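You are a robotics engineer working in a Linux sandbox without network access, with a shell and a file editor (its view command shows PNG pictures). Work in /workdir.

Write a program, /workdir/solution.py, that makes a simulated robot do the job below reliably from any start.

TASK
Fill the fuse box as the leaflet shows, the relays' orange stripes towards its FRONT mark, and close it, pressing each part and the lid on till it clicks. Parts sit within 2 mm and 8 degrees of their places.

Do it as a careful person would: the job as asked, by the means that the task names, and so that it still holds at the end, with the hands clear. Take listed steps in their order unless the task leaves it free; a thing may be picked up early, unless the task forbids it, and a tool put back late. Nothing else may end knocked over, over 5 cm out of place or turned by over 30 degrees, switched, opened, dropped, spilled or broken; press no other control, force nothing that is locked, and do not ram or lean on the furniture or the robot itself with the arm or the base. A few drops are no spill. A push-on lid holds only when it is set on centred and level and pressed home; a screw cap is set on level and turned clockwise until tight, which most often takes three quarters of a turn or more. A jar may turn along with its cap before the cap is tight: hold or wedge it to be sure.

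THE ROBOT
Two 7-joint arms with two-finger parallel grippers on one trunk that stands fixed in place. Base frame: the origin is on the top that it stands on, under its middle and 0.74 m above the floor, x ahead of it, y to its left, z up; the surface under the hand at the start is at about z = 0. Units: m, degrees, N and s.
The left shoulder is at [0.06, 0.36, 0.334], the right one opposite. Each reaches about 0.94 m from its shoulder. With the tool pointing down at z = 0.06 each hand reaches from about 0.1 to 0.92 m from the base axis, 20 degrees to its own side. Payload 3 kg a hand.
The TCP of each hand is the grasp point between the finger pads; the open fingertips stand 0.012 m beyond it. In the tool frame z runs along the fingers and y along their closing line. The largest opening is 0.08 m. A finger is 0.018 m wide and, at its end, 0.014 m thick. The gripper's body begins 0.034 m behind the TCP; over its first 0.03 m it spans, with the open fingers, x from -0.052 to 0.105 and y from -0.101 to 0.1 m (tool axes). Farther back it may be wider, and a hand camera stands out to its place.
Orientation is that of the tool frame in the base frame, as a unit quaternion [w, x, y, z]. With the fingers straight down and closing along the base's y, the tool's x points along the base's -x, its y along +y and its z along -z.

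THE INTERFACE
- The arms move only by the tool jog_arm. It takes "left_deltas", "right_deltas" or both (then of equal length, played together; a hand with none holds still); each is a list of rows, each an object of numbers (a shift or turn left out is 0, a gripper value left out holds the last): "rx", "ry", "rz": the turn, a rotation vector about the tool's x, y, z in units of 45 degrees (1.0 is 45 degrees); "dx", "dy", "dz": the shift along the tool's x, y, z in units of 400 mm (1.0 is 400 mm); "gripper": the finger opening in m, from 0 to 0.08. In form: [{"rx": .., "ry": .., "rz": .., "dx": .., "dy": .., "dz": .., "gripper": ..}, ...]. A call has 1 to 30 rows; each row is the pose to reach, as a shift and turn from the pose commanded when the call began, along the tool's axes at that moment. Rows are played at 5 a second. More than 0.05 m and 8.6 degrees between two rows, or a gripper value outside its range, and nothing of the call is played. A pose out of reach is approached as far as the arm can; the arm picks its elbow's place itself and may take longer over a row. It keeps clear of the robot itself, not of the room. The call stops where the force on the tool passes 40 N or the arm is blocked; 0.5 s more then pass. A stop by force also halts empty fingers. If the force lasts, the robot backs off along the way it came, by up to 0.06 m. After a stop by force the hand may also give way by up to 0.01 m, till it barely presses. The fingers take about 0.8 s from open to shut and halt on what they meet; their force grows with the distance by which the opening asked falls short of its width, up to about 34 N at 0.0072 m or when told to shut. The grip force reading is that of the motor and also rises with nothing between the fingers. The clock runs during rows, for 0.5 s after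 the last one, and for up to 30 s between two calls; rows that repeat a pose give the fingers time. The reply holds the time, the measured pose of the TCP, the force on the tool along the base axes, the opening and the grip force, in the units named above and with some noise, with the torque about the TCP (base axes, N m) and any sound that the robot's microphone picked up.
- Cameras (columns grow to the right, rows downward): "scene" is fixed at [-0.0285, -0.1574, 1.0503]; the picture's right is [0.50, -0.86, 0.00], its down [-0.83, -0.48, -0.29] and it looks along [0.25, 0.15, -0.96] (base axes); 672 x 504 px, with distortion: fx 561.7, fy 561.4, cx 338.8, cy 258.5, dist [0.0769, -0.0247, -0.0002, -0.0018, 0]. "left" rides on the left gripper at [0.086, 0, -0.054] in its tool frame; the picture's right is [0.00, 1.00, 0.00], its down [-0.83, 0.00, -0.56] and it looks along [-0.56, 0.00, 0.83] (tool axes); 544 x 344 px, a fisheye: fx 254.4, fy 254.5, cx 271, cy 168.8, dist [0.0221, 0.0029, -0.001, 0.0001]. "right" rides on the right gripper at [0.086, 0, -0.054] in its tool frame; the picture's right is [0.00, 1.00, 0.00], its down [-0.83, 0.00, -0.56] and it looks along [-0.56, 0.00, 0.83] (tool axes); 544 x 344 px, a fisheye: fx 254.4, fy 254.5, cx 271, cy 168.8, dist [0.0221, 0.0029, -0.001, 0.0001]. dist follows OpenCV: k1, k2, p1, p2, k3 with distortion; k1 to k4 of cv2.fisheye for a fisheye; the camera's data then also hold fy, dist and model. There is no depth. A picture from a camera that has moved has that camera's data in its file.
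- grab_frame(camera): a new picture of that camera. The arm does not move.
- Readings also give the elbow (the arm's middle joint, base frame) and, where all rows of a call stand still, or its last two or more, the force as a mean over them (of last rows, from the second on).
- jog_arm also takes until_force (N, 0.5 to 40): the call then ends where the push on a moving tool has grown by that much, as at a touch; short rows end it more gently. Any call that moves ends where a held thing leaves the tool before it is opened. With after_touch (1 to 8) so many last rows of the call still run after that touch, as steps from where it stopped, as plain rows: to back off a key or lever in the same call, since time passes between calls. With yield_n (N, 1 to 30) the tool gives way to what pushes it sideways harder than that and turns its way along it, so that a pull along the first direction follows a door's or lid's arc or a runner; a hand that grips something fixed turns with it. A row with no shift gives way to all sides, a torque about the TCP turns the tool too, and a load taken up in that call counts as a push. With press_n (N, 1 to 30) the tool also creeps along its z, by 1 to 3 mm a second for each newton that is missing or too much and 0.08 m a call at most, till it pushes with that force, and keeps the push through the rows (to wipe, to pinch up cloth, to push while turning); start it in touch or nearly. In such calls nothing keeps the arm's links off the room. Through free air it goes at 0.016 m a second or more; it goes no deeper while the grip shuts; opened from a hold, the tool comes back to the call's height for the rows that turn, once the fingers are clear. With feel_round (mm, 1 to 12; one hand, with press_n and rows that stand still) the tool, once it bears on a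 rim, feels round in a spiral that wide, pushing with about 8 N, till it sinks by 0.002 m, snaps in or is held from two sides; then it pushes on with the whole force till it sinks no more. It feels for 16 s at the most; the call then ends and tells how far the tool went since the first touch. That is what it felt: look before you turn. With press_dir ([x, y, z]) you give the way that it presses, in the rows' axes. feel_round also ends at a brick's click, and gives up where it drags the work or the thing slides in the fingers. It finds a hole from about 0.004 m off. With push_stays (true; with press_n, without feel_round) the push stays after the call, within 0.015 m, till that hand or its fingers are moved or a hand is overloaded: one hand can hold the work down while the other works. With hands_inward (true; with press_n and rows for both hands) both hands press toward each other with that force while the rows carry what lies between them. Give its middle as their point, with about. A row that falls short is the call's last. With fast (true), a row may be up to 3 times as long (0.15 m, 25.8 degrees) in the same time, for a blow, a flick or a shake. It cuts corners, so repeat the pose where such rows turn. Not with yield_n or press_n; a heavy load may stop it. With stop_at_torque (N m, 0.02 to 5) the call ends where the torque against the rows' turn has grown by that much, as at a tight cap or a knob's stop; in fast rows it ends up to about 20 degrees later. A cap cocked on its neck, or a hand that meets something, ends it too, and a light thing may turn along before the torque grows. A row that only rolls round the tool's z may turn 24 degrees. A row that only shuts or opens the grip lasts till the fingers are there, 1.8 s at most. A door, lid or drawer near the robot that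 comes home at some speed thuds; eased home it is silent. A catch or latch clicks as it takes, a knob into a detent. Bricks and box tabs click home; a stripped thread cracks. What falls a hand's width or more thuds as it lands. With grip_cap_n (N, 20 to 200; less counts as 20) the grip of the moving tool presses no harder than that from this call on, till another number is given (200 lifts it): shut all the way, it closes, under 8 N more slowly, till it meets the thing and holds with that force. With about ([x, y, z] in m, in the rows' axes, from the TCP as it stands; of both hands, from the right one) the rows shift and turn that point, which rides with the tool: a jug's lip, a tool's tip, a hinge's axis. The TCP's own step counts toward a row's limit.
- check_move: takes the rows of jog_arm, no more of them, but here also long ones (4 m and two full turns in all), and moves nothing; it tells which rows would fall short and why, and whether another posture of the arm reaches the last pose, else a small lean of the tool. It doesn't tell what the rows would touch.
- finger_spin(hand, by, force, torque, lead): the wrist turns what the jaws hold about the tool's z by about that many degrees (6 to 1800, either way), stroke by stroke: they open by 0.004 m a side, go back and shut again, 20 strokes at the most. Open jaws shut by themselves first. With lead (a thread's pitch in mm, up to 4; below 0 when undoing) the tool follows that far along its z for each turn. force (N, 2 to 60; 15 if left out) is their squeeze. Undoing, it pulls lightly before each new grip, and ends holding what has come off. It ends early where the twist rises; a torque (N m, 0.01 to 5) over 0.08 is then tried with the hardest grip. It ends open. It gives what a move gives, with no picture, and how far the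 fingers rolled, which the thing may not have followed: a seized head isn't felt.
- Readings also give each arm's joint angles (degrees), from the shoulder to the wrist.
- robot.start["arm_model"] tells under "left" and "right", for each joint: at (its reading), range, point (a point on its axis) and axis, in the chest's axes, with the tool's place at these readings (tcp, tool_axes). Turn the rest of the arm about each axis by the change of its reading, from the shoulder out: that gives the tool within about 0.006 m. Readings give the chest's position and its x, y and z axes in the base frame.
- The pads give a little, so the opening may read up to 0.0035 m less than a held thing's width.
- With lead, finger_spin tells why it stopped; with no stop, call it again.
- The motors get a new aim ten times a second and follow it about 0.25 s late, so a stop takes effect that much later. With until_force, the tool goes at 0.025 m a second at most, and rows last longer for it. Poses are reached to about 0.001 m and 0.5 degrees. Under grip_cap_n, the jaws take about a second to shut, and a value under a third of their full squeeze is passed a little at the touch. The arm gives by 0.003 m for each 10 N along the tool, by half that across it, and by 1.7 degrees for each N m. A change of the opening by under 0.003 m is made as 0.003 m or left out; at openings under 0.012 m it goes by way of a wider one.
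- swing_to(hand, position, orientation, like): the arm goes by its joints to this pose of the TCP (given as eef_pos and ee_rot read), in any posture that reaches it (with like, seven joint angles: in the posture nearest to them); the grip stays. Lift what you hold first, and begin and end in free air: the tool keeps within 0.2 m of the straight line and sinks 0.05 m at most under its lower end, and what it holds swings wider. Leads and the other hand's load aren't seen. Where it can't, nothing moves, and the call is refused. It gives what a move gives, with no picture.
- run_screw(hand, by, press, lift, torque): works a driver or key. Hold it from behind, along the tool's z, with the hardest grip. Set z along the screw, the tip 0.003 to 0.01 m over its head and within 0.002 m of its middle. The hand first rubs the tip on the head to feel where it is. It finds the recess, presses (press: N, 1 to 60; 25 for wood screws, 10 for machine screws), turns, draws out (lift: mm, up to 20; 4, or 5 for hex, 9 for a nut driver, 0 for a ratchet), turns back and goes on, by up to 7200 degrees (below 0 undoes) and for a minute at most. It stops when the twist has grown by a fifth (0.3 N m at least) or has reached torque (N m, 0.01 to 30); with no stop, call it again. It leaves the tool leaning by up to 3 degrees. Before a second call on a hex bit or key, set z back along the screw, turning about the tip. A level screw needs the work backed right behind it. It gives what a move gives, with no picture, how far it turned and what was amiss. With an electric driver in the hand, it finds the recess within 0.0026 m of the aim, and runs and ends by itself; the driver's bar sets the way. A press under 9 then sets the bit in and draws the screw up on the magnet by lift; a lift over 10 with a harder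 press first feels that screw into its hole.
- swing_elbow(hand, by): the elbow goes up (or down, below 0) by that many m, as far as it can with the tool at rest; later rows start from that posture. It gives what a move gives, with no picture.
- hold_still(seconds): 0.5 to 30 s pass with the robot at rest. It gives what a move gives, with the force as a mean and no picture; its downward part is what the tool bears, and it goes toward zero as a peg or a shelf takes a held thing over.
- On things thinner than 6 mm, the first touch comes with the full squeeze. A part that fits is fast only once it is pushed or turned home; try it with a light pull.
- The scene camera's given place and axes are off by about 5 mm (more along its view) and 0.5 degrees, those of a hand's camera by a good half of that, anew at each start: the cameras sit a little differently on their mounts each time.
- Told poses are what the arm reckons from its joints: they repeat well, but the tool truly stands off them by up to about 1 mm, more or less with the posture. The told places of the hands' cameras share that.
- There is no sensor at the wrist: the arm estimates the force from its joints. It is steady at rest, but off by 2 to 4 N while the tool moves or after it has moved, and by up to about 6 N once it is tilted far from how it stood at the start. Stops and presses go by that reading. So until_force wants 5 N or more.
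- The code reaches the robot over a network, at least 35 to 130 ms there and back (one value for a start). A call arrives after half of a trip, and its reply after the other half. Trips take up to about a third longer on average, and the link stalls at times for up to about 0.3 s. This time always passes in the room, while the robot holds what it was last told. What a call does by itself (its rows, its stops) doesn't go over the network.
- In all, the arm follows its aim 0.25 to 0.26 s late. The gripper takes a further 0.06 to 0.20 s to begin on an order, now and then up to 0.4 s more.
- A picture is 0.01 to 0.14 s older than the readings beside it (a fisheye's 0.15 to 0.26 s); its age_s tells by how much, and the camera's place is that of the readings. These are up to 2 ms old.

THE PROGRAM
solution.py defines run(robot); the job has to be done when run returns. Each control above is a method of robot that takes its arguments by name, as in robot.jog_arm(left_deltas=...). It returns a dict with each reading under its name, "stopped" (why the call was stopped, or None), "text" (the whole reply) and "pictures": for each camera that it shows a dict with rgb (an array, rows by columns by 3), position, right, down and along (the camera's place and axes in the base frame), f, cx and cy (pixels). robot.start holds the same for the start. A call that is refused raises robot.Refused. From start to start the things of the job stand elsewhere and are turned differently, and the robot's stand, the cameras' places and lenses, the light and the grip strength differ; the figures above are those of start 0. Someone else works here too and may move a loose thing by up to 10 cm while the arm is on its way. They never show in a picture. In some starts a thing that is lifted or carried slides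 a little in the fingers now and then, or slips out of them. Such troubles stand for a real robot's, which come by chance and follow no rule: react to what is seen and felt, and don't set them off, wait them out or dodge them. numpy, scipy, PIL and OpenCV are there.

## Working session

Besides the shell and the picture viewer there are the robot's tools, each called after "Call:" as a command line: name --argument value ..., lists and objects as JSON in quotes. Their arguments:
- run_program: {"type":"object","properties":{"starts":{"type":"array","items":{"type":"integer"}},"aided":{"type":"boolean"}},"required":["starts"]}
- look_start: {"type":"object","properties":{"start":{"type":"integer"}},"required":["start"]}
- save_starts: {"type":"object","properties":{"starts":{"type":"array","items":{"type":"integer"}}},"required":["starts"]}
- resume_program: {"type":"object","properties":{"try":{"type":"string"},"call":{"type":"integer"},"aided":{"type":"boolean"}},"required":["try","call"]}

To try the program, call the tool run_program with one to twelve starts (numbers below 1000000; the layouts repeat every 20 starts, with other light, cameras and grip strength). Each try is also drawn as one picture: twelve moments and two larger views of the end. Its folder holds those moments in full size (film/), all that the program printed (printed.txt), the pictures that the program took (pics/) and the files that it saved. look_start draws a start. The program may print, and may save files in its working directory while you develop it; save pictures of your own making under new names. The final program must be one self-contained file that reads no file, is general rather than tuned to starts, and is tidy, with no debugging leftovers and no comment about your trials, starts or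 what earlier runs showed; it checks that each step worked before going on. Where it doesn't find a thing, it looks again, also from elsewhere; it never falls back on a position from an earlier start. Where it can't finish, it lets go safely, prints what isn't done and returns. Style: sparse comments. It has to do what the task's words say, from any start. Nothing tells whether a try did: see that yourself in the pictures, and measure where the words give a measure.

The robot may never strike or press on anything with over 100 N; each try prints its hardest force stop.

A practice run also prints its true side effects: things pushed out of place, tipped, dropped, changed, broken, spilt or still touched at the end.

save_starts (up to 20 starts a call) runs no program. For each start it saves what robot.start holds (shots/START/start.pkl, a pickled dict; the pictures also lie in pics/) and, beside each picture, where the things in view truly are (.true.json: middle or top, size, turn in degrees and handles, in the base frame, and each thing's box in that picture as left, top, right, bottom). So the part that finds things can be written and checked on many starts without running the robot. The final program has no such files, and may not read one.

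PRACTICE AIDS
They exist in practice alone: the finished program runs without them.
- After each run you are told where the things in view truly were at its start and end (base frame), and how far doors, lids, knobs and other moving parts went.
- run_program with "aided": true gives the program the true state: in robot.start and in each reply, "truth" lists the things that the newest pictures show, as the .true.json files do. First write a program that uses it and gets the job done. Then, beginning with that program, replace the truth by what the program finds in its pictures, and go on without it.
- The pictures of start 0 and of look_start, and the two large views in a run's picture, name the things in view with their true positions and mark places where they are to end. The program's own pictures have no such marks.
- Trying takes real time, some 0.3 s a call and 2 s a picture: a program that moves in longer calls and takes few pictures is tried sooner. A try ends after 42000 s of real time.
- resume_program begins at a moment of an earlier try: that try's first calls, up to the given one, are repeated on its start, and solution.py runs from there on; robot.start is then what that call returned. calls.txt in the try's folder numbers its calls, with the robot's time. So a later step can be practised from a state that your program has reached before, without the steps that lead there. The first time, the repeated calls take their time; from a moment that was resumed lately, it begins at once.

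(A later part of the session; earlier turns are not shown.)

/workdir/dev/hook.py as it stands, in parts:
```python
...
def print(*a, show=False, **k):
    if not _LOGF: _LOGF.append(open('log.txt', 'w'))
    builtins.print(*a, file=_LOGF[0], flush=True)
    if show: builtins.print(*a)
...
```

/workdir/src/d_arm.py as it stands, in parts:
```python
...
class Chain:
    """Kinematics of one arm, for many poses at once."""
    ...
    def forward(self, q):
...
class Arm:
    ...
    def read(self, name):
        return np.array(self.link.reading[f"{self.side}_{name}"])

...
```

Call:
run_program --starts '[102,110,111,112,113,114,115,116,117,118,119]' --aided true

```text
start 102: the program ran to its end; ended at 110 s after 58 calls; force stops 0; side effects: none; picture: runs/014_start102/film.png
truly, at the start (base frame, m): black cube relay middle [0.247, 0.275, 0.031], turned -90.0 degrees; grey cube relay middle [0.317, 0.275, 0.031], turned -90.0 degrees; black cube relay middle [0.177, 0.275, 0.031], turned -90.0 degrees; blue micro relay middle [0.317, 0.208, 0.031], turned -90.0 degrees; white micro relay middle [0.177, 0.208, 0.031], turned -90.0 degrees; blue micro relay middle [0.247, 0.208, 0.031], turned -90.0 degrees; green cartridge fuse middle [0.382, -0.142, 0.023], turned -90.0 degrees; pink cartridge fuse middle [0.313, -0.109, 0.018], turned -3.0 degrees; yellow cartridge fuse middle [0.382, -0.188, 0.023], turned -90.0 degrees; blue cartridge fuse middle [0.332, -0.21, 0.023], turned -90.0 degrees; red cartridge fuse middle [0.332, -0.165, 0.023], turned -90.0 degrees; red blade fuse middle [0.271, -0.132, 0.015], turned 136.0 degrees; blue blade fuse middle [0.177, -0.184, 0.023], turned -90.0 degrees; orange blade fuse middle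 [0.252, -0.22, 0.023], turned -90.0 degrees; yellow blade fuse middle [0.177, -0.112, 0.023], turned -90.0 degrees; red blade fuse middle [0.177, -0.22, 0.023], turned -90.0 degrees
truly, at the end (base frame, m): black cube relay middle [0.247, 0.275, 0.031], turned -90.0 degrees; grey cube relay middle [0.317, 0.275, 0.031], turned -90.0 degrees; black cube relay middle [0.177, 0.275, 0.031], turned -90.0 degrees; blue micro relay middle [0.317, 0.208, 0.031], turned -90.0 degrees; white micro relay middle [0.177, 0.208, 0.031], turned -90.0 degrees; blue micro relay middle [0.247, 0.208, 0.031], turned -90.0 degrees; green cartridge fuse middle [0.382, -0.142, 0.023], turned -90.0 degrees; pink cartridge fuse middle [0.313, -0.109, 0.018], turned -3.0 degrees; yellow cartridge fuse middle [0.382, -0.188, 0.023], turned -90.0 degrees; blue cartridge fuse middle [0.332, -0.21, 0.023], turned -90.0 degrees; red cartridge fuse middle [0.332, -0.165, 0.023], turned -90.0 degrees; red blade fuse middle [0.271, -0.132, 0.015], turned 136.0 degrees; blue blade fuse middle [0.177, -0.184, 0.023], turned -90.0 degrees; orange blade fuse middle [0.252, -0.22, 0.023], turned -90.0 degrees; yellow blade fuse middle [0.177, -0.112, 0.023], turned -90.0 degrees; red blade fuse middle [0.177, -0.22, 0.023], turned -90.0 degrees
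real 86 cpu 3 views 16

start 110: the program ran to its end; ended at 43 s after 23 calls; force stops 0; side effects: none; picture: runs/014_start110/film.png
truly, at the start (base frame, m): black cube relay middle [0.347, 0.325, 0.031], turned -90.0 degrees; grey cube relay middle [0.417, 0.325, 0.031], turned -90.0 degrees; black cube relay middle [0.277, 0.325, 0.031], turned -90.0 degrees; blue micro relay middle [0.417, 0.258, 0.031], turned -90.0 degrees; white micro relay middle [0.277, 0.258, 0.031], turned -90.0 degrees; blue micro relay middle [0.347, 0.258, 0.031], turned -90.0 degrees; green cartridge fuse middle [0.482, -0.092, 0.023], turned -90.0 degrees; pink cartridge fuse middle [0.414, -0.052, 0.018], turned -69.0 degrees; yellow cartridge fuse middle [0.482, -0.138, 0.023], turned -90.0 degrees; blue cartridge fuse middle [0.432, -0.16, 0.023], turned -90.0 degrees; red cartridge fuse middle [0.432, -0.115, 0.023], turned -90.0 degrees; red blade fuse middle [0.352, -0.098, 0.023], turned -90.0 degrees; blue blade fuse middle [0.277, -0.134, 0.023], turned -90.0 degrees; orange blade fuse middle [0.352, -0.17, 0.023], turned -90.0 degrees; yellow blade fuse middle [0.277, -0.062, 0.023], turned -90.0 degrees; red blade fuse middle [0.277, -0.17, 0.023], turned -90.0 degrees
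truly, at the end (base frame, m): black cube relay middle [0.347, 0.325, 0.031], turned -90.0 degrees; grey cube relay middle [0.417, 0.325, 0.031], turned -90.0 degrees; black cube relay middle [0.277, 0.325, 0.031], turned -90.0 degrees; blue micro relay middle [0.417, 0.258, 0.031], turned -90.0 degrees; white micro relay middle [0.277, 0.258, 0.031], turned -90.0 degrees; blue micro relay middle [0.347, 0.258, 0.031], turned -90.0 degrees; green cartridge fuse middle [0.482, -0.092, 0.023], turned -90.0 degrees; pink cartridge fuse middle [0.414, -0.052, 0.018], turned -69.0 degrees; yellow cartridge fuse middle [0.482, -0.138, 0.023], turned -90.0 degrees; blue cartridge fuse middle [0.432, -0.16, 0.023], turned -90.0 degrees; red cartridge fuse middle [0.432, -0.115, 0.023], turned -90.0 degrees; red blade fuse middle [0.352, -0.098, 0.023], turned -90.0 degrees; blue blade fuse middle [0.277, -0.134, 0.023], turned -90.0 degrees; orange blade fuse middle [0.352, -0.17, 0.023], turned -90.0 degrees; yellow blade fuse middle [0.277, -0.062, 0.023], turned -90.0 degrees; red blade fuse middle [0.277, -0.17, 0.023], turned -90.0 degrees
Traceback (most recent call last):
  File "solution.py", line 647, in run
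    try: _run(robot)
         ~~~~^^^^^^^
  File "solution.py", line 595, in run
    b.register()
    ~~~~~~~~~~^^
  File "solution.py", line 572, in register
    self.calibrate(arm, first=arm is scout)
    ~~~~~~~~~~~~~~^^^^^^^^^^^^^^^^^^^^^^^^^
  File "solution.py", line 576, in calibrate
    self.take_turn(arm)
    ~~~~~~~~~~~~~~^^^^^
  File "solution.py", line 539, in take_turn
    self.travel(idle, idle.home)
    ~~~~~~~~~~~^^^^^^^^^^^^^^^^^
  File "solution.py", line 532, in travel
    arm.move(end, grip=grip)
    ~~~~~~~~^^^^^^^^^^^^^^^^
  File "solution.py", line 430, in move
    raise Setback(f"the {self.side} hand was stopped on its way")
<run_path>.Setback: the right hand was stopped on its way

real 35 cpu 2 views 5

start 111: the program ran to its end; ended at 133 s after 71 calls; force stops 0; side effects: none; picture: runs/014_start111/film.png
truly, at the start (base frame, m): black cube relay middle [0.347, 0.225, 0.031], turned -90.0 degrees; grey cube relay middle [0.417, 0.225, 0.031], turned -90.0 degrees; black cube relay middle [0.277, 0.225, 0.031], turned -90.0 degrees; blue micro relay middle [0.417, 0.158, 0.031], turned -90.0 degrees; white micro relay middle [0.277, 0.158, 0.031], turned -90.0 degrees; blue micro relay middle [0.347, 0.158, 0.031], turned -90.0 degrees; green cartridge fuse middle [0.482, -0.192, 0.023], turned -90.0 degrees; pink cartridge fuse middle [0.432, -0.17, 0.023], turned -90.0 degrees; yellow cartridge fuse middle [0.482, -0.238, 0.023], turned -90.0 degrees; blue cartridge fuse middle [0.437, -0.279, 0.018], turned 91.0 degrees; red cartridge fuse middle [0.432, -0.215, 0.023], turned -90.0 degrees; red blade fuse middle [0.352, -0.198, 0.023], turned -90.0 degrees; blue blade fuse middle [0.277, -0.234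, 0.023], turned -90.0 degrees; orange blade fuse middle [0.352, -0.27, 0.023], turned -90.0 degrees; yellow blade fuse middle [0.277, -0.162, 0.023], turned -90.0 degrees; red blade fuse middle [0.277, -0.27, 0.023], turned -90.0 degrees
truly, at the end (base frame, m): black cube relay middle [0.347, 0.225, 0.031], turned -90.0 degrees; grey cube relay middle [0.417, 0.225, 0.031], turned -90.0 degrees; black cube relay middle [0.277, 0.225, 0.031], turned -90.0 degrees; blue micro relay middle [0.417, 0.158, 0.031], turned -90.0 degrees; white micro relay middle [0.277, 0.158, 0.031], turned -90.0 degrees; blue micro relay middle [0.347, 0.158, 0.031], turned -90.0 degrees; green cartridge fuse middle [0.482, -0.192, 0.023], turned -90.0 degrees; pink cartridge fuse middle [0.432, -0.17, 0.023], turned -90.0 degrees; yellow cartridge fuse middle [0.482, -0.238, 0.023], turned -90.0 degrees; blue cartridge fuse middle [0.437, -0.279, 0.018], turned 91.0 degrees; red cartridge fuse middle [0.432, -0.215, 0.023], turned -90.0 degrees; red blade fuse middle [0.352, -0.198, 0.023], turned -90.0 degrees; blue blade fuse middle [0.277, -0.234, 0.023], turned -90.0 degrees; orange blade fuse middle [0.352, -0.27, 0.023], turned -90.0 degrees; yellow blade fuse middle [0.277, -0.162, 0.023], turned -90.0 degrees; red blade fuse middle [0.277, -0.27, 0.023], turned -90.0 degrees
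real 102 cpu 3 views 21

start 112: the program ran to its end; ended at 134 s after 71 calls; force stops 0; side effects: none; picture: runs/014_start112/film.png
truly, at the start (base frame, m): black cube relay middle [0.347, 0.225, 0.031], turned -90.0 degrees; grey cube relay middle [0.417, 0.225, 0.031], turned -90.0 degrees; black cube relay middle [0.277, 0.225, 0.031], turned -90.0 degrees; blue micro relay middle [0.417, 0.158, 0.031], turned -90.0 degrees; white micro relay middle [0.277, 0.158, 0.031], turned -90.0 degrees; blue micro relay middle [0.347, 0.158, 0.031], turned -90.0 degrees; green cartridge fuse middle [0.482, -0.192, 0.023], turned -90.0 degrees; pink cartridge fuse middle [0.432, -0.17, 0.023], turned -90.0 degrees; yellow cartridge fuse middle [0.482, -0.238, 0.023], turned -90.0 degrees; blue cartridge fuse middle [0.432, -0.26, 0.023], turned -90.0 degrees; red cartridge fuse middle [0.432, -0.215, 0.023], turned -90.0 degrees; red blade fuse middle [0.352, -0.198, 0.023], turned -90.0 degrees; blue blade fuse middle [0.291, -0.216, 0.015], turned 180.0 degrees; orange blade fuse middle [0.352, -0.27, 0.023], turned -90.0 degrees; yellow blade fuse middle [0.303, -0.161, 0.015], turned 160.0 degrees; red blade fuse middle [0.277, -0.27, 0.023], turned -90.0 degrees
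truly, at the end (base frame, m): black cube relay middle [0.347, 0.225, 0.031], turned -90.0 degrees; grey cube relay middle [0.417, 0.225, 0.031], turned -90.0 degrees; black cube relay middle [0.277, 0.225, 0.031], turned -90.0 degrees; blue micro relay middle [0.417, 0.158, 0.031], turned -90.0 degrees; white micro relay middle [0.277, 0.158, 0.031], turned -90.0 degrees; blue micro relay middle [0.347, 0.158, 0.031], turned -90.0 degrees; green cartridge fuse middle [0.482, -0.192, 0.023], turned -90.0 degrees; pink cartridge fuse middle [0.432, -0.17, 0.023], turned -90.0 degrees; yellow cartridge fuse middle [0.482, -0.238, 0.023], turned -90.0 degrees; red cartridge fuse middle [0.432, -0.215, 0.023], turned -90.0 degrees; red blade fuse middle [0.352, -0.198, 0.023], turned -90.0 degrees; blue blade fuse middle [0.291, -0.216, 0.015], turned 180.0 degrees; yellow blade fuse middle [0.303, -0.161, 0.015], turned 160.0 degrees; red blade fuse middle [0.277, -0.27, 0.023], turned -90.0 degrees; green blade fuse middle [0.352, -0.162, 0.023], turned -90.0 degrees; brown blade fuse middle [0.277, -0.198, 0.023], turned -90.0 degrees
real 99 cpu 3 views 21

start 113: the program ran to its end; ended at 145 s after 83 calls; force stops 0; side effects: none; picture: runs/014_start113/film.png
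truly, at the start (base frame, m): black cube relay middle [0.297, 0.225, 0.031], turned -90.0 degrees; grey cube relay middle [0.367, 0.225, 0.031], turned -90.0 degrees; black cube relay middle [0.227, 0.225, 0.031], turned -90.0 degrees; blue micro relay middle [0.367, 0.158, 0.031], turned -90.0 degrees; white micro relay middle [0.227, 0.158, 0.031], turned -90.0 degrees; blue micro relay middle [0.297, 0.158, 0.031], turned -90.0 degrees; green cartridge fuse middle [0.432, -0.192, 0.023], turned -90.0 degrees; pink cartridge fuse middle [0.382, -0.17, 0.023], turned -90.0 degrees; yellow cartridge fuse middle [0.432, -0.238, 0.023], turned -90.0 degrees; blue cartridge fuse middle [0.363, -0.254, 0.018], turned -5.0 degrees; red cartridge fuse middle [0.382, -0.215, 0.023], turned -90.0 degrees; red blade fuse middle [0.302, -0.198, 0.023], turned -90.0 degrees; blue blade fuse middle [0.227, -0.234, 0.023], turned -90.0 degrees; orange blade fuse middle [0.302, -0.27, 0.023], turned -90.0 degrees; yellow blade fuse middle [0.199, -0.162, 0.015], turned 149.0 degrees; red blade fuse middle [0.227, -0.27, 0.023], turned -90.0 degrees
truly, at the end (base frame, m): black cube relay middle [0.297, 0.225, 0.031], turned -90.0 degrees; grey cube relay middle [0.367, 0.225, 0.031], turned -90.0 degrees; black cube relay middle [0.227, 0.225, 0.031], turned -90.0 degrees; blue micro relay middle [0.367, 0.158, 0.031], turned -90.0 degrees; white micro relay middle [0.227, 0.158, 0.031], turned -90.0 degrees; blue micro relay middle [0.297, 0.158, 0.031], turned -90.0 degrees; green cartridge fuse middle [0.432, -0.192, 0.023], turned -90.0 degrees; pink cartridge fuse middle [0.382, -0.17, 0.023], turned -90.0 degrees; yellow cartridge fuse middle [0.432, -0.238, 0.023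], turned -90.0 degrees; blue cartridge fuse middle [0.363, -0.254, 0.018], turned -5.0 degrees; red cartridge fuse middle [0.382, -0.215, 0.023], turned -90.0 degrees; red blade fuse middle [0.302, -0.198, 0.023], turned -90.0 degrees; blue blade fuse middle [0.227, -0.234, 0.023], turned -90.0 degrees; orange blade fuse middle [0.302, -0.27, 0.023], turned -90.0 degrees; yellow blade fuse middle [0.199, -0.162, 0.015], turned 149.0 degrees; red blade fuse middle [0.227, -0.27, 0.023], turned -90.0 degrees
real 111 cpu 4 views 21

start 114: the program ran to its end; ended at 125 s after 67 calls; force stops 0; side effects: none; picture: runs/014_start114/film.png
truly, at the start (base frame, m): black cube relay middle [0.347, 0.175, 0.031], turned -90.0 degrees; grey cube relay middle [0.417, 0.175, 0.031], turned -90.0 degrees; black cube relay middle [0.277, 0.175, 0.031], turned -90.0 degrees; blue micro relay middle [0.417, 0.108, 0.031], turned -90.0 degrees; white micro relay middle [0.277, 0.108, 0.031], turned -90.0 degrees; blue micro relay middle [0.347, 0.108, 0.031], turned -90.0 degrees; green cartridge fuse middle [0.482, -0.242, 0.023], turned -90.0 degrees; pink cartridge fuse middle [0.432, -0.22, 0.023], turned -90.0 degrees; yellow cartridge fuse middle [0.482, -0.288, 0.023], turned -90.0 degrees; blue cartridge fuse middle [0.432, -0.31, 0.023], turned -90.0 degrees; red cartridge fuse middle [0.432, -0.265, 0.023], turned -90.0 degrees; red blade fuse middle [0.352, -0.248, 0.023], turned -90.0 degrees; blue blade fuse middle [0.277, -0.284, 0.023], turned -90.0 degrees; orange blade fuse middle [0.352, -0.32, 0.023], turned -90.0 degrees; yellow blade fuse middle [0.277, -0.212, 0.023], turned -90.0 degrees; red blade fuse middle [0.277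, -0.32, 0.023], turned -90.0 degrees
truly, at the end (base frame, m): black cube relay middle [0.347, 0.175, 0.031], turned -90.0 degrees; grey cube relay middle [0.417, 0.175, 0.031], turned -90.0 degrees; black cube relay middle [0.277, 0.175, 0.031], turned -90.0 degrees; blue micro relay middle [0.417, 0.108, 0.031], turned -90.0 degrees; white micro relay middle [0.277, 0.108, 0.031], turned -90.0 degrees; blue micro relay middle [0.347, 0.108, 0.031], turned -90.0 degrees; green cartridge fuse middle [0.482, -0.242, 0.023], turned -90.0 degrees; pink cartridge fuse middle [0.432, -0.22, 0.023], turned -90.0 degrees; yellow cartridge fuse middle [0.482, -0.288, 0.023], turned -90.0 degrees; blue cartridge fuse middle [0.432, -0.31, 0.023], turned -90.0 degrees; red cartridge fuse middle [0.432, -0.265, 0.023], turned -90.0 degrees; red blade fuse middle [0.352, -0.248, 0.023], turned -90.0 degrees; blue blade fuse middle [0.277, -0.284, 0.023], turned -90.0 degrees; orange blade fuse middle [0.352, -0.32, 0.023], turned -90.0 degrees; yellow blade fuse middle [0.277, -0.212, 0.023], turned -90.0 degrees; red blade fuse middle [0.277, -0.32, 0.023], turned -90.0 degrees
real 95 cpu 3 views 21

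start 115: the program ran to its end; ended at 148 s after 83 calls; force stops 0; side effects: none; picture: runs/014_start115/film.png
truly, at the start (base frame, m): black cube relay middle [0.297, 0.225, 0.031], turned -90.0 degrees; grey cube relay middle [0.347, 0.231, 0.031], turned 8.0 degrees; black cube relay middle [0.227, 0.225, 0.031], turned -90.0 degrees; blue micro relay middle [0.367, 0.158, 0.031], turned -90.0 degrees; white micro relay middle [0.227, 0.158, 0.031], turned -90.0 degrees; blue micro relay middle [0.297, 0.158, 0.031], turned -90.0 degrees; green cartridge fuse middle [0.432, -0.192, 0.023], turned -90.0 degrees; pink cartridge fuse middle [0.382, -0.17, 0.023], turned -90.0 degrees; yellow cartridge fuse middle [0.432, -0.238, 0.023], turned -90.0 degrees; blue cartridge fuse middle [0.382, -0.26, 0.023], turned -90.0 degrees; red cartridge fuse middle [0.382, -0.215, 0.023], turned -90.0 degrees; red blade fuse middle [0.302, -0.198, 0.023], turned -90.0 degrees; blue blade fuse middle [0.227, -0.234, 0.023], turned -90.0 degrees; orange blade fuse middle [0.302, -0.27, 0.023], turned -90.0 degrees; yellow blade fuse middle [0.227, -0.162, 0.023], turned -90.0 degrees; red blade fuse middle [0.227, -0.27, 0.023], turned -90.0 degrees
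truly, at the end (base frame, m): black cube relay middle [0.297, 0.225, 0.031], turned -90.0 degrees; grey cube relay middle [0.347, 0.231, 0.031], turned 8.0 degrees; black cube relay middle [0.227, 0.225, 0.031], turned -90.0 degrees; blue micro relay middle [0.367, 0.158, 0.031], turned -90.0 degrees; white micro relay middle [0.227, 0.158, 0.031], turned -90.0 degrees; blue micro relay middle [0.297, 0.158, 0.031], turned -90.0 degrees; green cartridge fuse middle [0.432, -0.192, 0.023], turned -90.0 degrees; pink cartridge fuse middle [0.382, -0.17, 0.023], turned -90.0 degrees; yellow cartridge fuse middle [0.432, -0.238, 0.023], turned -90.0 degrees; blue cartridge fuse middle [0.382, -0.26, 0.023], turned -90.0 degrees; red cartridge fuse middle [0.382, -0.215, 0.023], turned -90.0 degrees; red blade fuse middle [0.302, -0.198, 0.023], turned -90.0 degrees; blue blade fuse middle [0.227, -0.234, 0.023], turned -90.0 degrees; orange blade fuse middle [0.302, -0.27, 0.023], turned -90.0 degrees; yellow blade fuse middle [0.227, -0.162, 0.023], turned -90.0 degrees; red blade fuse middle [0.227, -0.27, 0.023], turned -90.0 degrees
real 112 cpu 3 views 21

start 116: the program ran to its end; ended at 149 s after 80 calls; force stops 0; side effects: none; picture: runs/014_start116/film.png
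truly, at the start (base frame, m): black cube relay middle [0.347, 0.275, 0.031], turned -90.0 degrees; grey cube relay middle [0.417, 0.275, 0.031], turned -90.0 degrees; black cube relay middle [0.277, 0.275, 0.031], turned -90.0 degrees; blue micro relay middle [0.405, 0.234, 0.02], turned -14.0 degrees; white micro relay middle [0.277, 0.208, 0.031], turned -90.0 degrees; blue micro relay middle [0.347, 0.208, 0.031], turned -90.0 degrees; green cartridge fuse middle [0.482, -0.142, 0.023], turned -90.0 degrees; pink cartridge fuse middle [0.432, -0.12, 0.023], turned -90.0 degrees; yellow cartridge fuse middle [0.482, -0.188, 0.023], turned -90.0 degrees; blue cartridge fuse middle [0.432, -0.21, 0.023], turned -90.0 degrees; red cartridge fuse middle [0.432, -0.165, 0.023], turned -90.0 degrees; red blade fuse middle [0.352, -0.148, 0.023], turned -90.0 degrees; blue blade fuse middle [0.292, -0.168, 0.015], turned -112.0 degrees; orange blade fuse middle [0.352, -0.22, 0.023], turned -90.0 degrees; yellow blade fuse middle [0.277, -0.112, 0.023], turned -90.0 degrees; red blade fuse middle [0.304, -0.222, 0.015], turned 3.0 degrees
truly, at the end (base frame, m): black cube relay middle [0.347, 0.275, 0.031], turned -90.0 degrees; grey cube relay middle [0.417, 0.275, 0.031], turned -90.0 degrees; black cube relay middle [0.277, 0.275, 0.031], turned -90.0 degrees; blue micro relay middle [0.405, 0.234, 0.02], turned -14.0 degrees; white micro relay middle [0.277, 0.208, 0.031], turned -90.0 degrees; blue micro relay middle [0.347, 0.208, 0.031], turned -90.0 degrees; green cartridge fuse middle [0.482, -0.142, 0.023], turned -90.0 degrees; pink cartridge fuse middle [0.432, -0.12, 0.023], turned -90.0 degrees; yellow cartridge fuse middle [0.482, -0.188, 0.023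], turned -90.0 degrees; blue cartridge fuse middle [0.432, -0.21, 0.023], turned -90.0 degrees; red cartridge fuse middle [0.432, -0.165, 0.023], turned -90.0 degrees; red blade fuse middle [0.352, -0.148, 0.023], turned -90.0 degrees; blue blade fuse middle [0.292, -0.168, 0.015], turned -112.0 degrees; orange blade fuse middle [0.352, -0.22, 0.023], turned -90.0 degrees; yellow blade fuse middle [0.277, -0.112, 0.023], turned -90.0 degrees; red blade fuse middle [0.304, -0.222, 0.015], turned 3.0 degrees
real 110 cpu 4 views 21

start 117: the program ran to its end; ended at 148 s after 80 calls; force stops 0; side effects: none; picture: runs/014_start117/film.png
truly, at the start (base frame, m): black cube relay middle [0.313, 0.161, 0.032], turned 138.0 degrees; grey cube relay middle [0.367, 0.175, 0.031], turned -90.0 degrees; black cube relay middle [0.227, 0.175, 0.031], turned -90.0 degrees; blue micro relay middle [0.367, 0.108, 0.031], turned -90.0 degrees; white micro relay middle [0.227, 0.108, 0.031], turned -90.0 degrees; blue micro relay middle [0.297, 0.108, 0.031], turned -90.0 degrees; green cartridge fuse middle [0.432, -0.242, 0.023], turned -90.0 degrees; pink cartridge fuse middle [0.362, -0.235, 0.018], turned 11.0 degrees; yellow cartridge fuse middle [0.432, -0.288, 0.023], turned -90.0 degrees; blue cartridge fuse middle [0.382, -0.31, 0.023], turned -90.0 degrees; red cartridge fuse middle [0.382, -0.265, 0.023], turned -90.0 degrees; red blade fuse middle [0.302, -0.248, 0.023], turned -90.0 degrees; blue blade fuse middle [0.227, -0.284, 0.023], turned -90.0 degrees; orange blade fuse middle [0.302, -0.32, 0.023], turned -90.0 degrees; yellow blade fuse middle [0.227, -0.212, 0.023], turned -90.0 degrees; red blade fuse middle [0.227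, -0.32, 0.023], turned -90.0 degrees
truly, at the end (base frame, m): black cube relay middle [0.313, 0.161, 0.032], turned 136.0 degrees; grey cube relay middle [0.367, 0.175, 0.031], turned -90.0 degrees; black cube relay middle [0.227, 0.175, 0.031], turned -90.0 degrees; blue micro relay middle [0.367, 0.108, 0.031], turned -90.0 degrees; white micro relay middle [0.227, 0.108, 0.031], turned -90.0 degrees; blue micro relay middle [0.297, 0.108, 0.031], turned -90.0 degrees; green cartridge fuse middle [0.432, -0.242, 0.023], turned -90.0 degrees; pink cartridge fuse middle [0.362, -0.235, 0.018], turned 11.0 degrees; yellow cartridge fuse middle [0.432, -0.288, 0.023], turned -90.0 degrees; blue cartridge fuse middle [0.382, -0.31, 0.023], turned -90.0 degrees; red cartridge fuse middle [0.382, -0.265, 0.023], turned -90.0 degrees; red blade fuse middle [0.302, -0.248, 0.023], turned -90.0 degrees; blue blade fuse middle [0.227, -0.284, 0.023], turned -90.0 degrees; orange blade fuse middle [0.302, -0.32, 0.023], turned -90.0 degrees; yellow blade fuse middle [0.227, -0.212, 0.023], turned -90.0 degrees; red blade fuse middle [0.227, -0.32, 0.023], turned -90.0 degrees
real 114 cpu 3 views 21

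start 118: the program ran to its end; ended at 132 s after 71 calls; force stops 1, the hardest at 40 N; side effects: none; picture: runs/014_start118/film.png
truly, at the start (base frame, m): black cube relay middle [0.347, 0.325, 0.031], turned -90.0 degrees; grey cube relay middle [0.417, 0.325, 0.031], turned -90.0 degrees; black cube relay middle [0.277, 0.325, 0.031], turned -90.0 degrees; blue micro relay middle [0.417, 0.258, 0.031], turned -90.0 degrees; white micro relay middle [0.277, 0.258, 0.031], turned -90.0 degrees; blue micro relay middle [0.347, 0.258, 0.031], turned -90.0 degrees; green cartridge fuse middle [0.482, -0.092, 0.023], turned -90.0 degrees; pink cartridge fuse middle [0.432, -0.07, 0.023], turned -90.0 degrees; yellow cartridge fuse middle [0.482, -0.138, 0.023], turned -90.0 degrees; blue cartridge fuse middle [0.432, -0.16, 0.023], turned -90.0 degrees; red cartridge fuse middle [0.432, -0.115, 0.023], turned -90.0 degrees; red blade fuse middle [0.352, -0.098, 0.023], turned -90.0 degrees; blue blade fuse middle [0.277, -0.134, 0.023], turned -90.0 degrees; orange blade fuse middle [0.368, -0.197, 0.009], turned -150.0 degrees; red blade fuse middle [0.277, -0.17, 0.023], turned -90.0 degrees; green blade fuse middle [0.352, -0.062, 0.023], turned -90.0 degrees
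truly, at the end (base frame, m): black cube relay middle [0.347, 0.325, 0.031], turned -90.0 degrees; grey cube relay middle [0.417, 0.325, 0.031], turned -90.0 degrees; black cube relay middle [0.277, 0.325, 0.031], turned -90.0 degrees; blue micro relay middle [0.417, 0.258, 0.031], turned -90.0 degrees; white micro relay middle [0.277, 0.258, 0.031], turned -90.0 degrees; blue micro relay middle [0.347, 0.258, 0.031], turned -90.0 degrees; green cartridge fuse middle [0.482, -0.092, 0.023], turned -90.0 degrees; pink cartridge fuse middle [0.432, -0.07, 0.023], turned -90.0 degrees; yellow cartridge fuse middle [0.482, -0.138, 0.023], turned -90.0 degrees; blue cartridge fuse middle [0.432, -0.16, 0.023], turned -90.0 degrees; red cartridge fuse middle [0.432, -0.115, 0.023], turned -90.0 degrees; red blade fuse middle [0.352, -0.098, 0.023], turned -90.0 degrees; blue blade fuse middle [0.277, -0.134, 0.023], turned -90.0 degrees; orange blade fuse middle [0.368, -0.197, 0.009], turned -150.0 degrees; yellow blade fuse middle [0.291, -0.042, 0.015], turned -80.0 degrees; red blade fuse middle [0.277, -0.17, 0.023], turned -90.0 degrees
real 97 cpu 3 views 21

start 119: the program ran to its end; ended at 35 s after 18 calls; force stops 0; side effects: none; picture: runs/014_start119/film.png
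truly, at the start (base frame, m): black cube relay middle [0.297, 0.125, 0.031], turned -90.0 degrees; grey cube relay middle [0.367, 0.125, 0.031], turned -90.0 degrees; black cube relay middle [0.227, 0.125, 0.031], turned -90.0 degrees; blue micro relay middle [0.367, 0.058, 0.031], turned -90.0 degrees; white micro relay middle [0.227, 0.058, 0.031], turned -90.0 degrees; blue micro relay middle [0.297, 0.058, 0.031], turned -90.0 degrees; green cartridge fuse middle [0.432, -0.292, 0.023], turned -90.0 degrees; pink cartridge fuse middle [0.382, -0.27, 0.023], turned -90.0 degrees; yellow cartridge fuse middle [0.432, -0.338, 0.023], turned -90.0 degrees; blue cartridge fuse middle [0.382, -0.36, 0.023], turned -90.0 degrees; red cartridge fuse middle [0.382, -0.315, 0.023], turned -90.0 degrees; red blade fuse middle [0.302, -0.298, 0.023], turned -90.0 degrees; blue blade fuse middle [0.25, -0.344, 0.015], turned 150.0 degrees; orange blade fuse middle [0.302, -0.37, 0.023], turned -90.0 degrees; yellow blade fuse middle [0.227, -0.262, 0.023], turned -90.0 degrees; red blade fuse middle [0.23, -0.418, 0.003], turned 115.0 degrees
truly, at the end (base frame, m): black cube relay middle [0.297, 0.125, 0.031], turned -90.0 degrees; grey cube relay middle [0.367, 0.125, 0.031], turned -90.0 degrees; black cube relay middle [0.227, 0.125, 0.031], turned -90.0 degrees; blue micro relay middle [0.367, 0.058, 0.031], turned -90.0 degrees; white micro relay middle [0.227, 0.058, 0.031], turned -90.0 degrees; blue micro relay middle [0.297, 0.058, 0.031], turned -90.0 degrees; green cartridge fuse middle [0.432, -0.292, 0.023], turned -90.0 degrees; pink cartridge fuse middle [0.382, -0.27, 0.023], turned -90.0 degrees; yellow cartridge fuse middle [0.432, -0.338, 0.023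], turned -90.0 degrees; blue cartridge fuse middle [0.382, -0.36, 0.023], turned -90.0 degrees; red cartridge fuse middle [0.382, -0.315, 0.023], turned -90.0 degrees; red blade fuse middle [0.302, -0.298, 0.023], turned -90.0 degrees; blue blade fuse middle [0.25, -0.344, 0.015], turned 150.0 degrees; orange blade fuse middle [0.302, -0.37, 0.023], turned -90.0 degrees; yellow blade fuse middle [0.227, -0.262, 0.023], turned -90.0 degrees; red blade fuse middle [0.23, -0.418, 0.003], turned 115.0 degrees
Traceback (most recent call last):
  File "solution.py", line 647, in run
    try: _run(robot)
         ~~~~^^^^^^^
  File "solution.py", line 595, in run
    b.register()
    ~~~~~~~~~~^^
  File "solution.py", line 572, in register
    self.calibrate(arm, first=arm is scout)
    ~~~~~~~~~~~~~~^^^^^^^^^^^^^^^^^^^^^^^^^
  File "solution.py", line 587, in calibrate
    kit, arm.mount = fit_mount(views, self.kit, CAMERA)
                     ~~~~~~~~~^^^^^^^^^^^^^^^^^^^^^^^^^
  File "solution.py", line 276, in fit_mount
    raise Setback("too few views show the box's labels")
<run_path>.Setback: too few views show the box's labels

real 28 cpu 2 views 4
```

```bash
cd /workdir && tail -22 runs/014_start110/log.txt | head -14 | cut -c1-250; echo; grep -n -i -B4 -A3 "force\|SETBACK" runs/014_start118/log.txt | cut -c1-260; echo; head -24 runs/014_start119/log.txt | cut -c1-200; grep -l "SETBACK" runs/01[34]*/log.txt; grep -h "^kit" runs/01[34]*/log.txt | sed 's/array//g' | cut -c1-330
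```

```text
    try: _run(robot)
         ~~~~^^^^^^^
  File "solution.py", line 595, in run
    b.register()
    ~~~~~~~~~~^^
  File "solution.py", line 572, in register
    self.calibrate(arm, first=arm is scout)
    ~~~~~~~~~~~~~~^^^^^^^^^^^^^^^^^^^^^^^^^
  File "solution.py", line 576, in calibrate
    self.take_turn(arm)
    ~~~~~~~~~~~~~~^^^^^
  File "solution.py", line 539, in take_turn
    self.travel(idle, idle.home)
    ~~~~~~~~~~~^^^^^^^^^^^^^^^^^

5-  5 14s r jog17 p[360.3   0.1 260.1] r[-0.1 25.1  0.1] F[-2  1  0] w80.0 J[ 28   2  16 126  17  72  36]  
6-  6 view 0
7-  7 18s r jog11 p[302.9 109.4  89.1] r[ 0.1  0.2 -0.3] F[ 1 -1  0] w0.0 J[ 47  22  14 131 -11  28  71]  
8-  8 19s r jog2 p[303.2 109.6  76.9] r[ 0.1  0.2 -0.5] F[-1  1 -1] w0.0 J[ 48  24  14 131 -12  26  71]  
9:  9 22s r jog17 p[303.5 109.9  62.3] r[ 0.1  0.2 -0.3] F[ 0  1 -1] w0.0 J[ 48  26  13 130 -13  25  72] stopped in row 13 (right hand): the force on the tool changed by as much as was asked; the commanded pose now  
10-  10 24s r jog2 p[303.  109.3  88.2] r[ 0.1  0.2 -0.5] F[-2  1 -2] w0.0 J[ 47  22  14 131 -11  28  71]  
11-  11 25s r jog6 p[327.   68.5 134.3] r[-0.1 -0.2 -0.5] F[-2  1 -1] w80.0 J[ 42  12  15 136  -7  32  63]  
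12-  12 view 1
--
21-  21 41s r jog2 p[ 429.7 -359.7  519.6] r[ 0.1 -0.1 -0.1] F[ 1  2 -3] w80.0 J[  0 -33   0 123   0  90   0]  
22-  22 42s r jog2 p[ 429.7 -359.8  519.6] r[ 0.1 -0.1 -0.1] F[ 1  2 -3] w80.0 J[  0 -33   0 123   0  90   0]  
23-  23 46s l jog20 p[305.6  69.6  89. ] r[0.  0.1 0.1] F[ 0 -2  1] w0.0 J[ 14   6  33 159 -11  16  57]  
24-  24 47s l jog2 p[305.4  69.1  76.8] r[0.  0.1 0.1] F[0 0 1] w0.0 J[ 16   9  30 159 -17  15  62]  
25:  25 50s l jog17 p[305.6  68.8  62.3] r[0.  0.1 0.1] F[-2  0  1] w0.0 J[ 19  12  25 158 -23  13  67] stopped in row 13 (left hand): the force on the tool passed its limit at 40 N (the readings are from after the 
26-  26 51s l jog2 p[305.6  68.9  87.9] r[0.  0.1 0.1] F[ 0 -2  0] w0.0 J[ 14   6  33 159 -11  16  58]  
27-  27 53s l jog6 p[330.9 110.2 134.2] r[-0.2  0.1  0. ] F[-1  0 -1] w79.6 J[ 11  -8  34 162  10  25  35]  
28-  28 view 5

  1 1s r jog2 p[ 426.6 -441.3  400. ] r[0. 0. 0.] F[0 0 0] w79.9 J[-12 -33   0 141   0  72 -12]  
  2 3s r jog9 p[ 430.  -359.9  520.1] r[0. 0. 0.] F[ 0 -3  0] w79.9 J[ -9 -33   6 123   3  90  -4]  
  3 5s l jog6 p[484.9 -11.1 400.3] r[0.  0.  0.1] F[ 1  0 -4] w79.9 J[ 36   0   5 108   0  72  41]  
  4 9s l jog16 p[430.1 360.6 519.7] r[0.  0.  0.1] F[ 1  2 -1] w79.9 J[ 22 -34 -15 123  -9  91   9]  
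  5 13s r jog17 p[359.3   0.2 260.1] r[ 0.  25.1  0. ] F[ 0 -3  1] w79.9 J[  7   2  37 126  17  71  36]  
  6 view 0
  7 16s r swi0 p[253.6 -48.1 138.5] r[ 0.2 -0.2  0. ] F[-1 -1  0] w79.9 J[ 56  -8   3 162   1  25  58]  
  8 17s r jog2 p[253.7 -47.8 138.9] r[ 0.1 -0.1  0. ] F[-1 -1  0] w79.9 J[ 56  -8   3 162   1  25  58]  
  9 19s r jog2 p[253.7 -47.8 138.9] r[ 0.1 -0.1  0. ] F[-1 -1  0] w0.0 J[ 56  -8   3 162   1  25  58]  
  10 21s r jog6 p[253.5 -47.6  76.4] r[ 0.1 -0.1  0. ] F[ 0 -2  0] w0.0 J[ 55   6   3 162  -2  12  59]  
  11 24s r jog16 p[253.7 -47.8  62.3] r[ 0.1 -0.1  0. ] F[-1 -1  1] w0.0 J[ 55   9   2 161  -2  10  60] stopped in row 12 (right hand): the force on the tool changed by as much as was asked; the comma
  12 25s r jog2 p[253.2 -48.   88.3] r[ 0.1 -0.1  0. ] F[-1 -2  0] w0.0 J[ 54   3   4 162  -1  15  59]  
  13 27s r jog6 p[288.8 -57.9 134.5] r[0.1 0.3 0. ] F[ 1 -2  0] w79.9 J[ 52  -5   1 160   1  25  52]  
  14 view 1
  15 30s r jog16 p[263.8 -87.8 133.9] r[ 0.1  0.4 79.8] F[ 0 -1  1] w79.9 J[ 58 -11  -5 167  -2  24 -25]  
  16 view 2
  17 35s r jog17 p[248.8 -67.8 134. ] r[  0.    0.2 164.8] F[1 0 0] w79.9 J[  73  -10  -18  166   -7   24 -103]  
  18 view 3
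Traceback (most recent call last):
  File "solution.py", line 647, in run
    try: _run(robot)
         ~~~~^^^^^^^
  File "solution.py", line 595, in run
    b.register()
runs/014_start102/log.txt
kit [256.54 -10.21   0.  ] [ 0.    0.   -0.06] [(([0. , 0. , 0.6]), ([ 83.39,   0.51, -50.99]), ([-0.27,  0.25, -0.29])), (([ 1.16, -0.06,  0.2 ]), ([ 85.42,   0.14, -56.67]), ([0.11, 0.06, 0.08]))] ['l', 'l', 'l', 'l', 'l', 'l', 'r', 'l', 'r', 'r', 'r', 'r']
kit [255.92  -9.81   0.  ] [0.   0.   0.06] [(([0. , 0. , 0.3]), ([ 82.76,   0.24, -52.34]), ([-0.15,  0.31, -0.04])), (([ 0.1 , -0.04,  0.6 ]), ([ 87.61,  -1.68, -52.63]), ([-0.08, -0.18,  0.16]))] ['l', 'l', 'l', 'l', 'l', 'l', 'r', 'l', 'r', 'r', 'r', 'r']
kit [255.73  -9.51   0.  ] [ 0.    0.   -0.08] [(([0. , 0. , 0.2]), ([ 87.49,   1.27, -49.36]), ([ 0.11, -0.01, -0.03])), (([0.02, 0.42, 0.6 ]), ([ 84.8 ,   1.44, -51.1 ]), ([-0.1 , -0.06, -0.07]))] ['l', 'l', 'l', 'l', 'l', 'l', 'r', 'l', 'r', 'r', 'r', 'r']
kit [305.55 -59.94   0.  ] [ 0.    0.   -0.22] [(([0. , 0. , 0.7]), ([ 85.96,  -0.88, -52.74]), ([-0.  , -0.33,  0.25])), (([0.06, 0.15, 0.4 ]), ([ 87.07,   0.88, -56.73]), ([-0.07,  0.11, -0.26]))] ['l', 'l', 'l', 'l', 'l', 'r', 'r', 'r', 'l', 'r', 'r', 'r']
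kit [255.88  -9.83   0.  ] [ 0.    0.   -0.05] [(([0., 0., 1.]), ([ 82.77,   0.43, -54.39]), ([ 0.12, -0.18,  0.05])), (([0.26, 0.41, 0.7 ]), ([ 87.06,   2.33, -53.17]), ([-0.11,  0.23,  0.11]))] ['l', 'l', 'l', 'l', 'l', 'l', 'r', 'l', 'r', 'r', 'r', 'r']
kit [305.84  -9.52   0.  ] [ 0.    0.   -0.03] [(([0., 0., 0.]), ([ 84.49,   0.41, -55.31]), ([ 0.05, -0.01,  0.06])), (([ 0.41, -0.08,  0.6 ]), ([ 87.72,   1.53, -53.88]), ([ 0.03, -0.05, -0.09]))] ['l', 'l', 'l', 'l', 'l', 'r', 'r', 'r', 'l', 'r', 'r', 'r']
kit [306.19  40.42   0.  ] [ 0.    0.   -0.09] [(([0. , 0. , 0.3]), ([ 83.61,   0.23, -50.49]), ([ 0.06, -0.05,  0.1 ])), (([ 0.99, -0.02,  0.9 ]), ([ 84.79,  -0.07, -53.65]), ([ 0.4 , -0.05,  0.31]))] ['l', 'l', 'l', 'l', 'l', 'r', 'r', 'r', 'r', 'r', 'r', 'r']
kit [255.47  -9.86   0.  ] [0.  0.  0.1] [(([0. , 0. , 0.6]), ([ 87.96,   2.59, -52.1 ]), ([0.2 , 0.02, 0.48])), (([-0.05,  0.29,  0.6 ]), ([ 86.28,  -2.66, -54.52]), ([ 0.03, -0.28,  0.3 ]))] ['l', 'l', 'l', 'l', 'l', 'l', 'r', 'l', 'r', 'r', 'r', 'r']
kit [255.56  -9.96   0.  ] [0.   0.   0.17] [(([0. , 0. , 0.8]), ([ 87.69,  -0.85, -52.15]), ([-0.14,  0.16,  0.37])), (([ 0.06, -0.45,  0.5 ]), ([ 87.11,   0.58, -50.12]), ([0.17, 0.18, 0.01]))] ['l', 'l', 'l', 'l', 'l', 'l', 'r', 'l', 'r', 'r', 'r', 'r']
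kit [206.02  40.49   0.  ] [0.   0.   0.06] [(([0. , 0. , 0.3]), ([ 86.52,   1.  , -59.82]), ([-0.01,  0.03,  0.1 ])), (([0.53, 0.18, 0.5 ]), ([ 87.78,   0.03, -58.66]), ([-0.4 ,  0.01,  0.32]))] ['l', 'l', 'l', 'l', 'l', 'l', 'r', 'l', None, None, None, 'r']
kit [306.36  -9.58   0.  ] [0.   0.   0.01] [(([0. , 0. , 0.1]), ([ 90.14,  -3.62, -56.59]), ([0.11, 0.2 , 0.05])), (([0.62, 0.47, 0.7 ]), ([ 90.65,  -1.15, -53.11]), ([-0.54,  0.06, -0.05]))] ['l', 'l', 'l', 'l', 'l', 'l', 'r', 'r', 'l', 'r', 'r', 'r']
kit [305.79 -10.38   0.  ] [0.   0.   0.19] [(([0. , 0. , 0.5]), ([ 86.1 ,  -0.16, -52.11]), ([-0.07,  0.01,  0.  ])), (([0.62, 0.2 , 1.  ]), ([ 87.51,   3.44, -54.22]), ([-0.28,  0.16,  0.01]))] ['l', 'l', 'l', 'l', 'l', 'r', 'r', 'r', 'l', 'r', 'r', 'r']
kit [255.77  -9.2    0.  ] [ 0.    0.   -0.19] [(([0. , 0. , 0.3]), ([ 91.55,   1.63, -59.08]), ([ 0.06, -0.06,  0.18])), (([0.24, 0.87, 0.6 ]), ([ 87.23,   4.63, -52.13]), ([-0.05,  0.22, -0.02]))] ['l', 'l', 'l', 'l', 'l', 'l', 'r', 'l', 'r', 'r', 'r', 'r']
kit [305.56 -59.67   0.  ] [0.   0.   0.13] [(([0. , 0. , 0.5]), ([ 84.67,  -0.51, -53.88]), ([-0.14,  0.1 , -0.16])), (([-0.16,  0.86, -0.1 ]), ([ 86.14,   1.12, -52.57]), ([-0.03,  0.03, -0.12]))] ['l', 'l', 'l', 'l', 'l', 'r', 'r', 'l', 'l', 'r', 'r', 'r']
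kit [255.75  -9.93   0.  ] [ 0.    0.   -0.02] [(([0. , 0. , 0.6]), ([ 85.82,   0.93, -55.12]), ([-0.19, -0.21, -0.02])), (([-0.17,  0.41,  0.3 ]), ([ 85.16,   1.19, -54.64]), ([ 0.17,  0.13, -0.12]))] ['l', 'l', 'l', 'l', 'l', 'l', 'r', 'l', 'r', 'r', 'r', 'r']
kit [305.31  40.65   0.  ] [0.   0.   0.08] [(([0. , 0. , 0.2]), ([ 91.48,   3.35, -57.6 ]), ([ 0.43,  0.04, -0.14])), (([-0.22,  0.86,  0.8 ]), ([ 86.32,   1.41, -55.42]), ([ 0.14, -0.07,  0.  ]))] ['l', 'l', 'l', 'l', 'l', 'l', 'r', 'l', 'r', 'r', 'r', 'r']
kit [255.83 -59.75   0.  ] [0.   0.   0.23] [(([0. , 0. , 0.6]), ([ 86.25,   2.48, -55.42]), ([0.06, 0.33, 0.01])), (([ 0.04, -0.13,  0.6 ]), ([ 82.59,   3.63, -54.72]), ([-0.03,  0.05, -0.04]))] ['l', 'l', 'l', 'l', 'l', 'l', 'r', 'l', 'r', 'r', 'r', 'r']
kit [305.82  90.06   0.  ] [ 0.    0.   -0.11] [(([0. , 0. , 0.6]), ([ 84.1 ,   2.16, -56.59]), ([ 0.06, -0.11, -0.18])), (([-0.02, -0.08,  0.6 ]), ([ 86.84,  -0.95, -57.77]), ([ 0.2 , -0.04,  0.24]))] ['l', 'l', 'r', 'l', 'l', 'r', 'r', 'r', 'r', 'r', 'r', 'r']
```

```bash
cd /workdir && grep -v "File\|~~\|^    " runs/014_start110/log.txt | tail -12 | cut -c1-400; echo; grep -n "^25\|^ *25" runs/014_start118/calls.txt | cut -c1-900; grep SETBACK runs/014_start102/log.txt; python - <<'E'
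import cv2,glob,numpy as np
fs=sorted(glob.glob('runs/014_start119/pics/0[0-9][0-9]_right.png'))[-3:]
print(fs)
cv2.imwrite('v.png',np.hstack([cv2.imread(f) for f in fs]))
E
```

```text
  16 view 3
  17 32s r jog2 p[316.6 113.2 138.4] r[ 0.   0.1 79.4] F[-1  1  0] w79.9 J[ 27  19  34 129 -18  36  -5]  
  18 35s r swi0 p[301.9 132.9 138.2] r[  0.3   0.2 164.6] F[0 0 0] w79.9 J[  65   17   -1  128    1   35 -101]  
  19 36s r jog2 p[302.  132.8 138.2] r[  0.3   0.2 164.5] F[0 0 0] w79.9 J[  65   17   -1  128    1   35 -101]  
  20 37s r jog2 p[302.  132.8 138.2] r[  0.3   0.2 164.5] F[0 0 0] w79.9 J[  65   17   -1  128    1   35 -101]  
  21 38s r jog2 p[301.8 132.8 134.5] r[  0.3   0.2 164.5] F[0 0 0] w79.9 J[  65   18   -1  128    1   35 -101]  
  22 view 4
  23 43s r jog28 p[ 371.  -134.1  343.1] r[ 0.1 -0.4 75.5] F[0 0 0] w79.9 J[ 41 -30  -5 146  -3  63 -37] stopped in row 16 (right hand): the arm was blocked; the commanded pose is now the measured one 
Traceback (most recent call last):
<run_path>.Setback: the right hand was stopped on its way

real 35 cpu 2 views 5

25:25 50.3 s jog_arm
SETBACK no free way for the left hand
SETBACK no free way for the left hand
['runs/014_start119/pics/018_right.png', 'runs/014_start119/pics/021_right.png', 'runs/014_start119/pics/023_right.png']
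```

View /workdir/v.png

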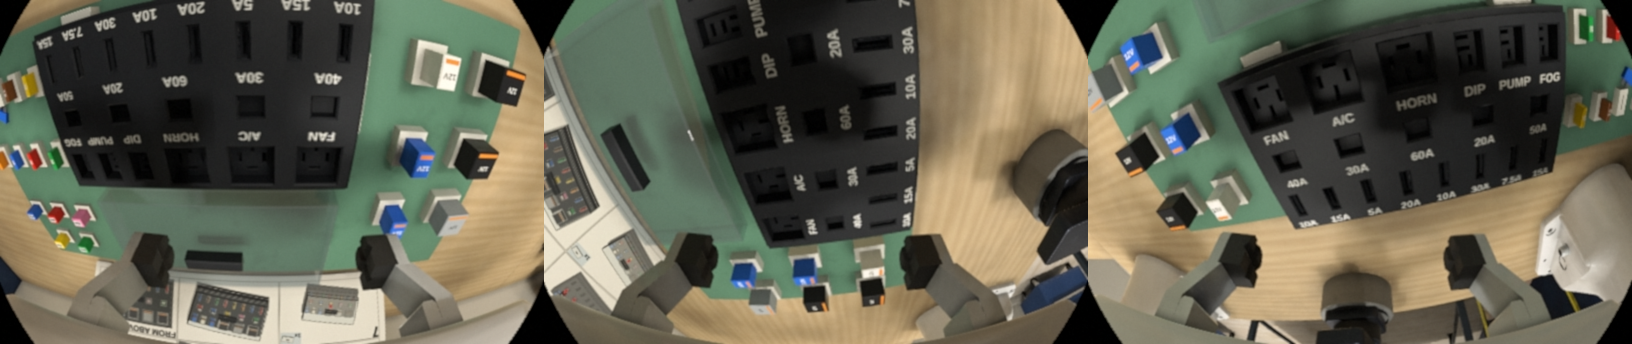

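```bash
cd /workdir && cat > t.py <<'E'
import pickle,numpy as np
exec(open('src/a_kit.py').read()+open('src/b_view.py').read()+open('src/d_arm.py').read())
np.set_printoptions(precision=1,suppress=True,linewidth=200)
st=pickle.load(open('shots/10/start.pkl','rb'))
c=Chain(st,'right')
print(np.degrees(c.limits))
for q in ([41,-30,-5,146,-3,63,-37],[0,-33,0,123,0,90,0],[58,-11,-5,167,-2,24,-25]):
    p,R,pts,ax=c.forward(np.radians([q]))
    print(p,pts[0][[0,2,3,4,5,6]])
E
python t.py; ls runs/014_start110/film; python - <<'E'
import cv2,glob,numpy as np
fs=sorted(glob.glob('/workdir/runs/014_start110/film/*'))
print([cv2.imread(f).shape for f in fs[-3:]])
E
```

```text
[[-164.  -99. -164.    6. -164.  -33. -209.]
 [ 164.   99.  164.  174.  164.  179.  119.]]
[[ 374.9 -135.8  348.4]] [[  60.  -360.   333.9]
 [ -59.2 -463.7  607.6]
 [  -0.8 -422.4  648.7]
 [ 302.4 -191.5  553.9]
 [ 302.4 -191.5  553.9]
 [ 373.4 -136.5  448.5]]
[[ 429.1 -360.   519.3]] [[  60.  -360.   333.9]
 [-112.1 -360.   599. ]
 [ -42.9 -360.   643.9]
 [ 341.1 -360.   726.3]
 [ 341.1 -360.   726.3]
 [ 429.1 -360.   619.4]]
[[261.7 -86.2 135.4]] [[  60.  -360.   333.9]
 [  28.1 -411.1  644.2]
 [  76.9 -346.5  659.8]
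 [ 211.6 -158.4  342.4]
 [ 211.6 -158.4  342.4]
 [ 261.9  -86.3  235.5]]
00_0s.png
01_6s.png
02_6s.png
03_14s.png
04_22s.png
05_22s.png
06_27s.png
07_27s.png
08_35s.png
09_43s.png
10_43s.png
11_43s.png
[(400, 640, 3), (400, 640, 3), (400, 640, 3)]
```

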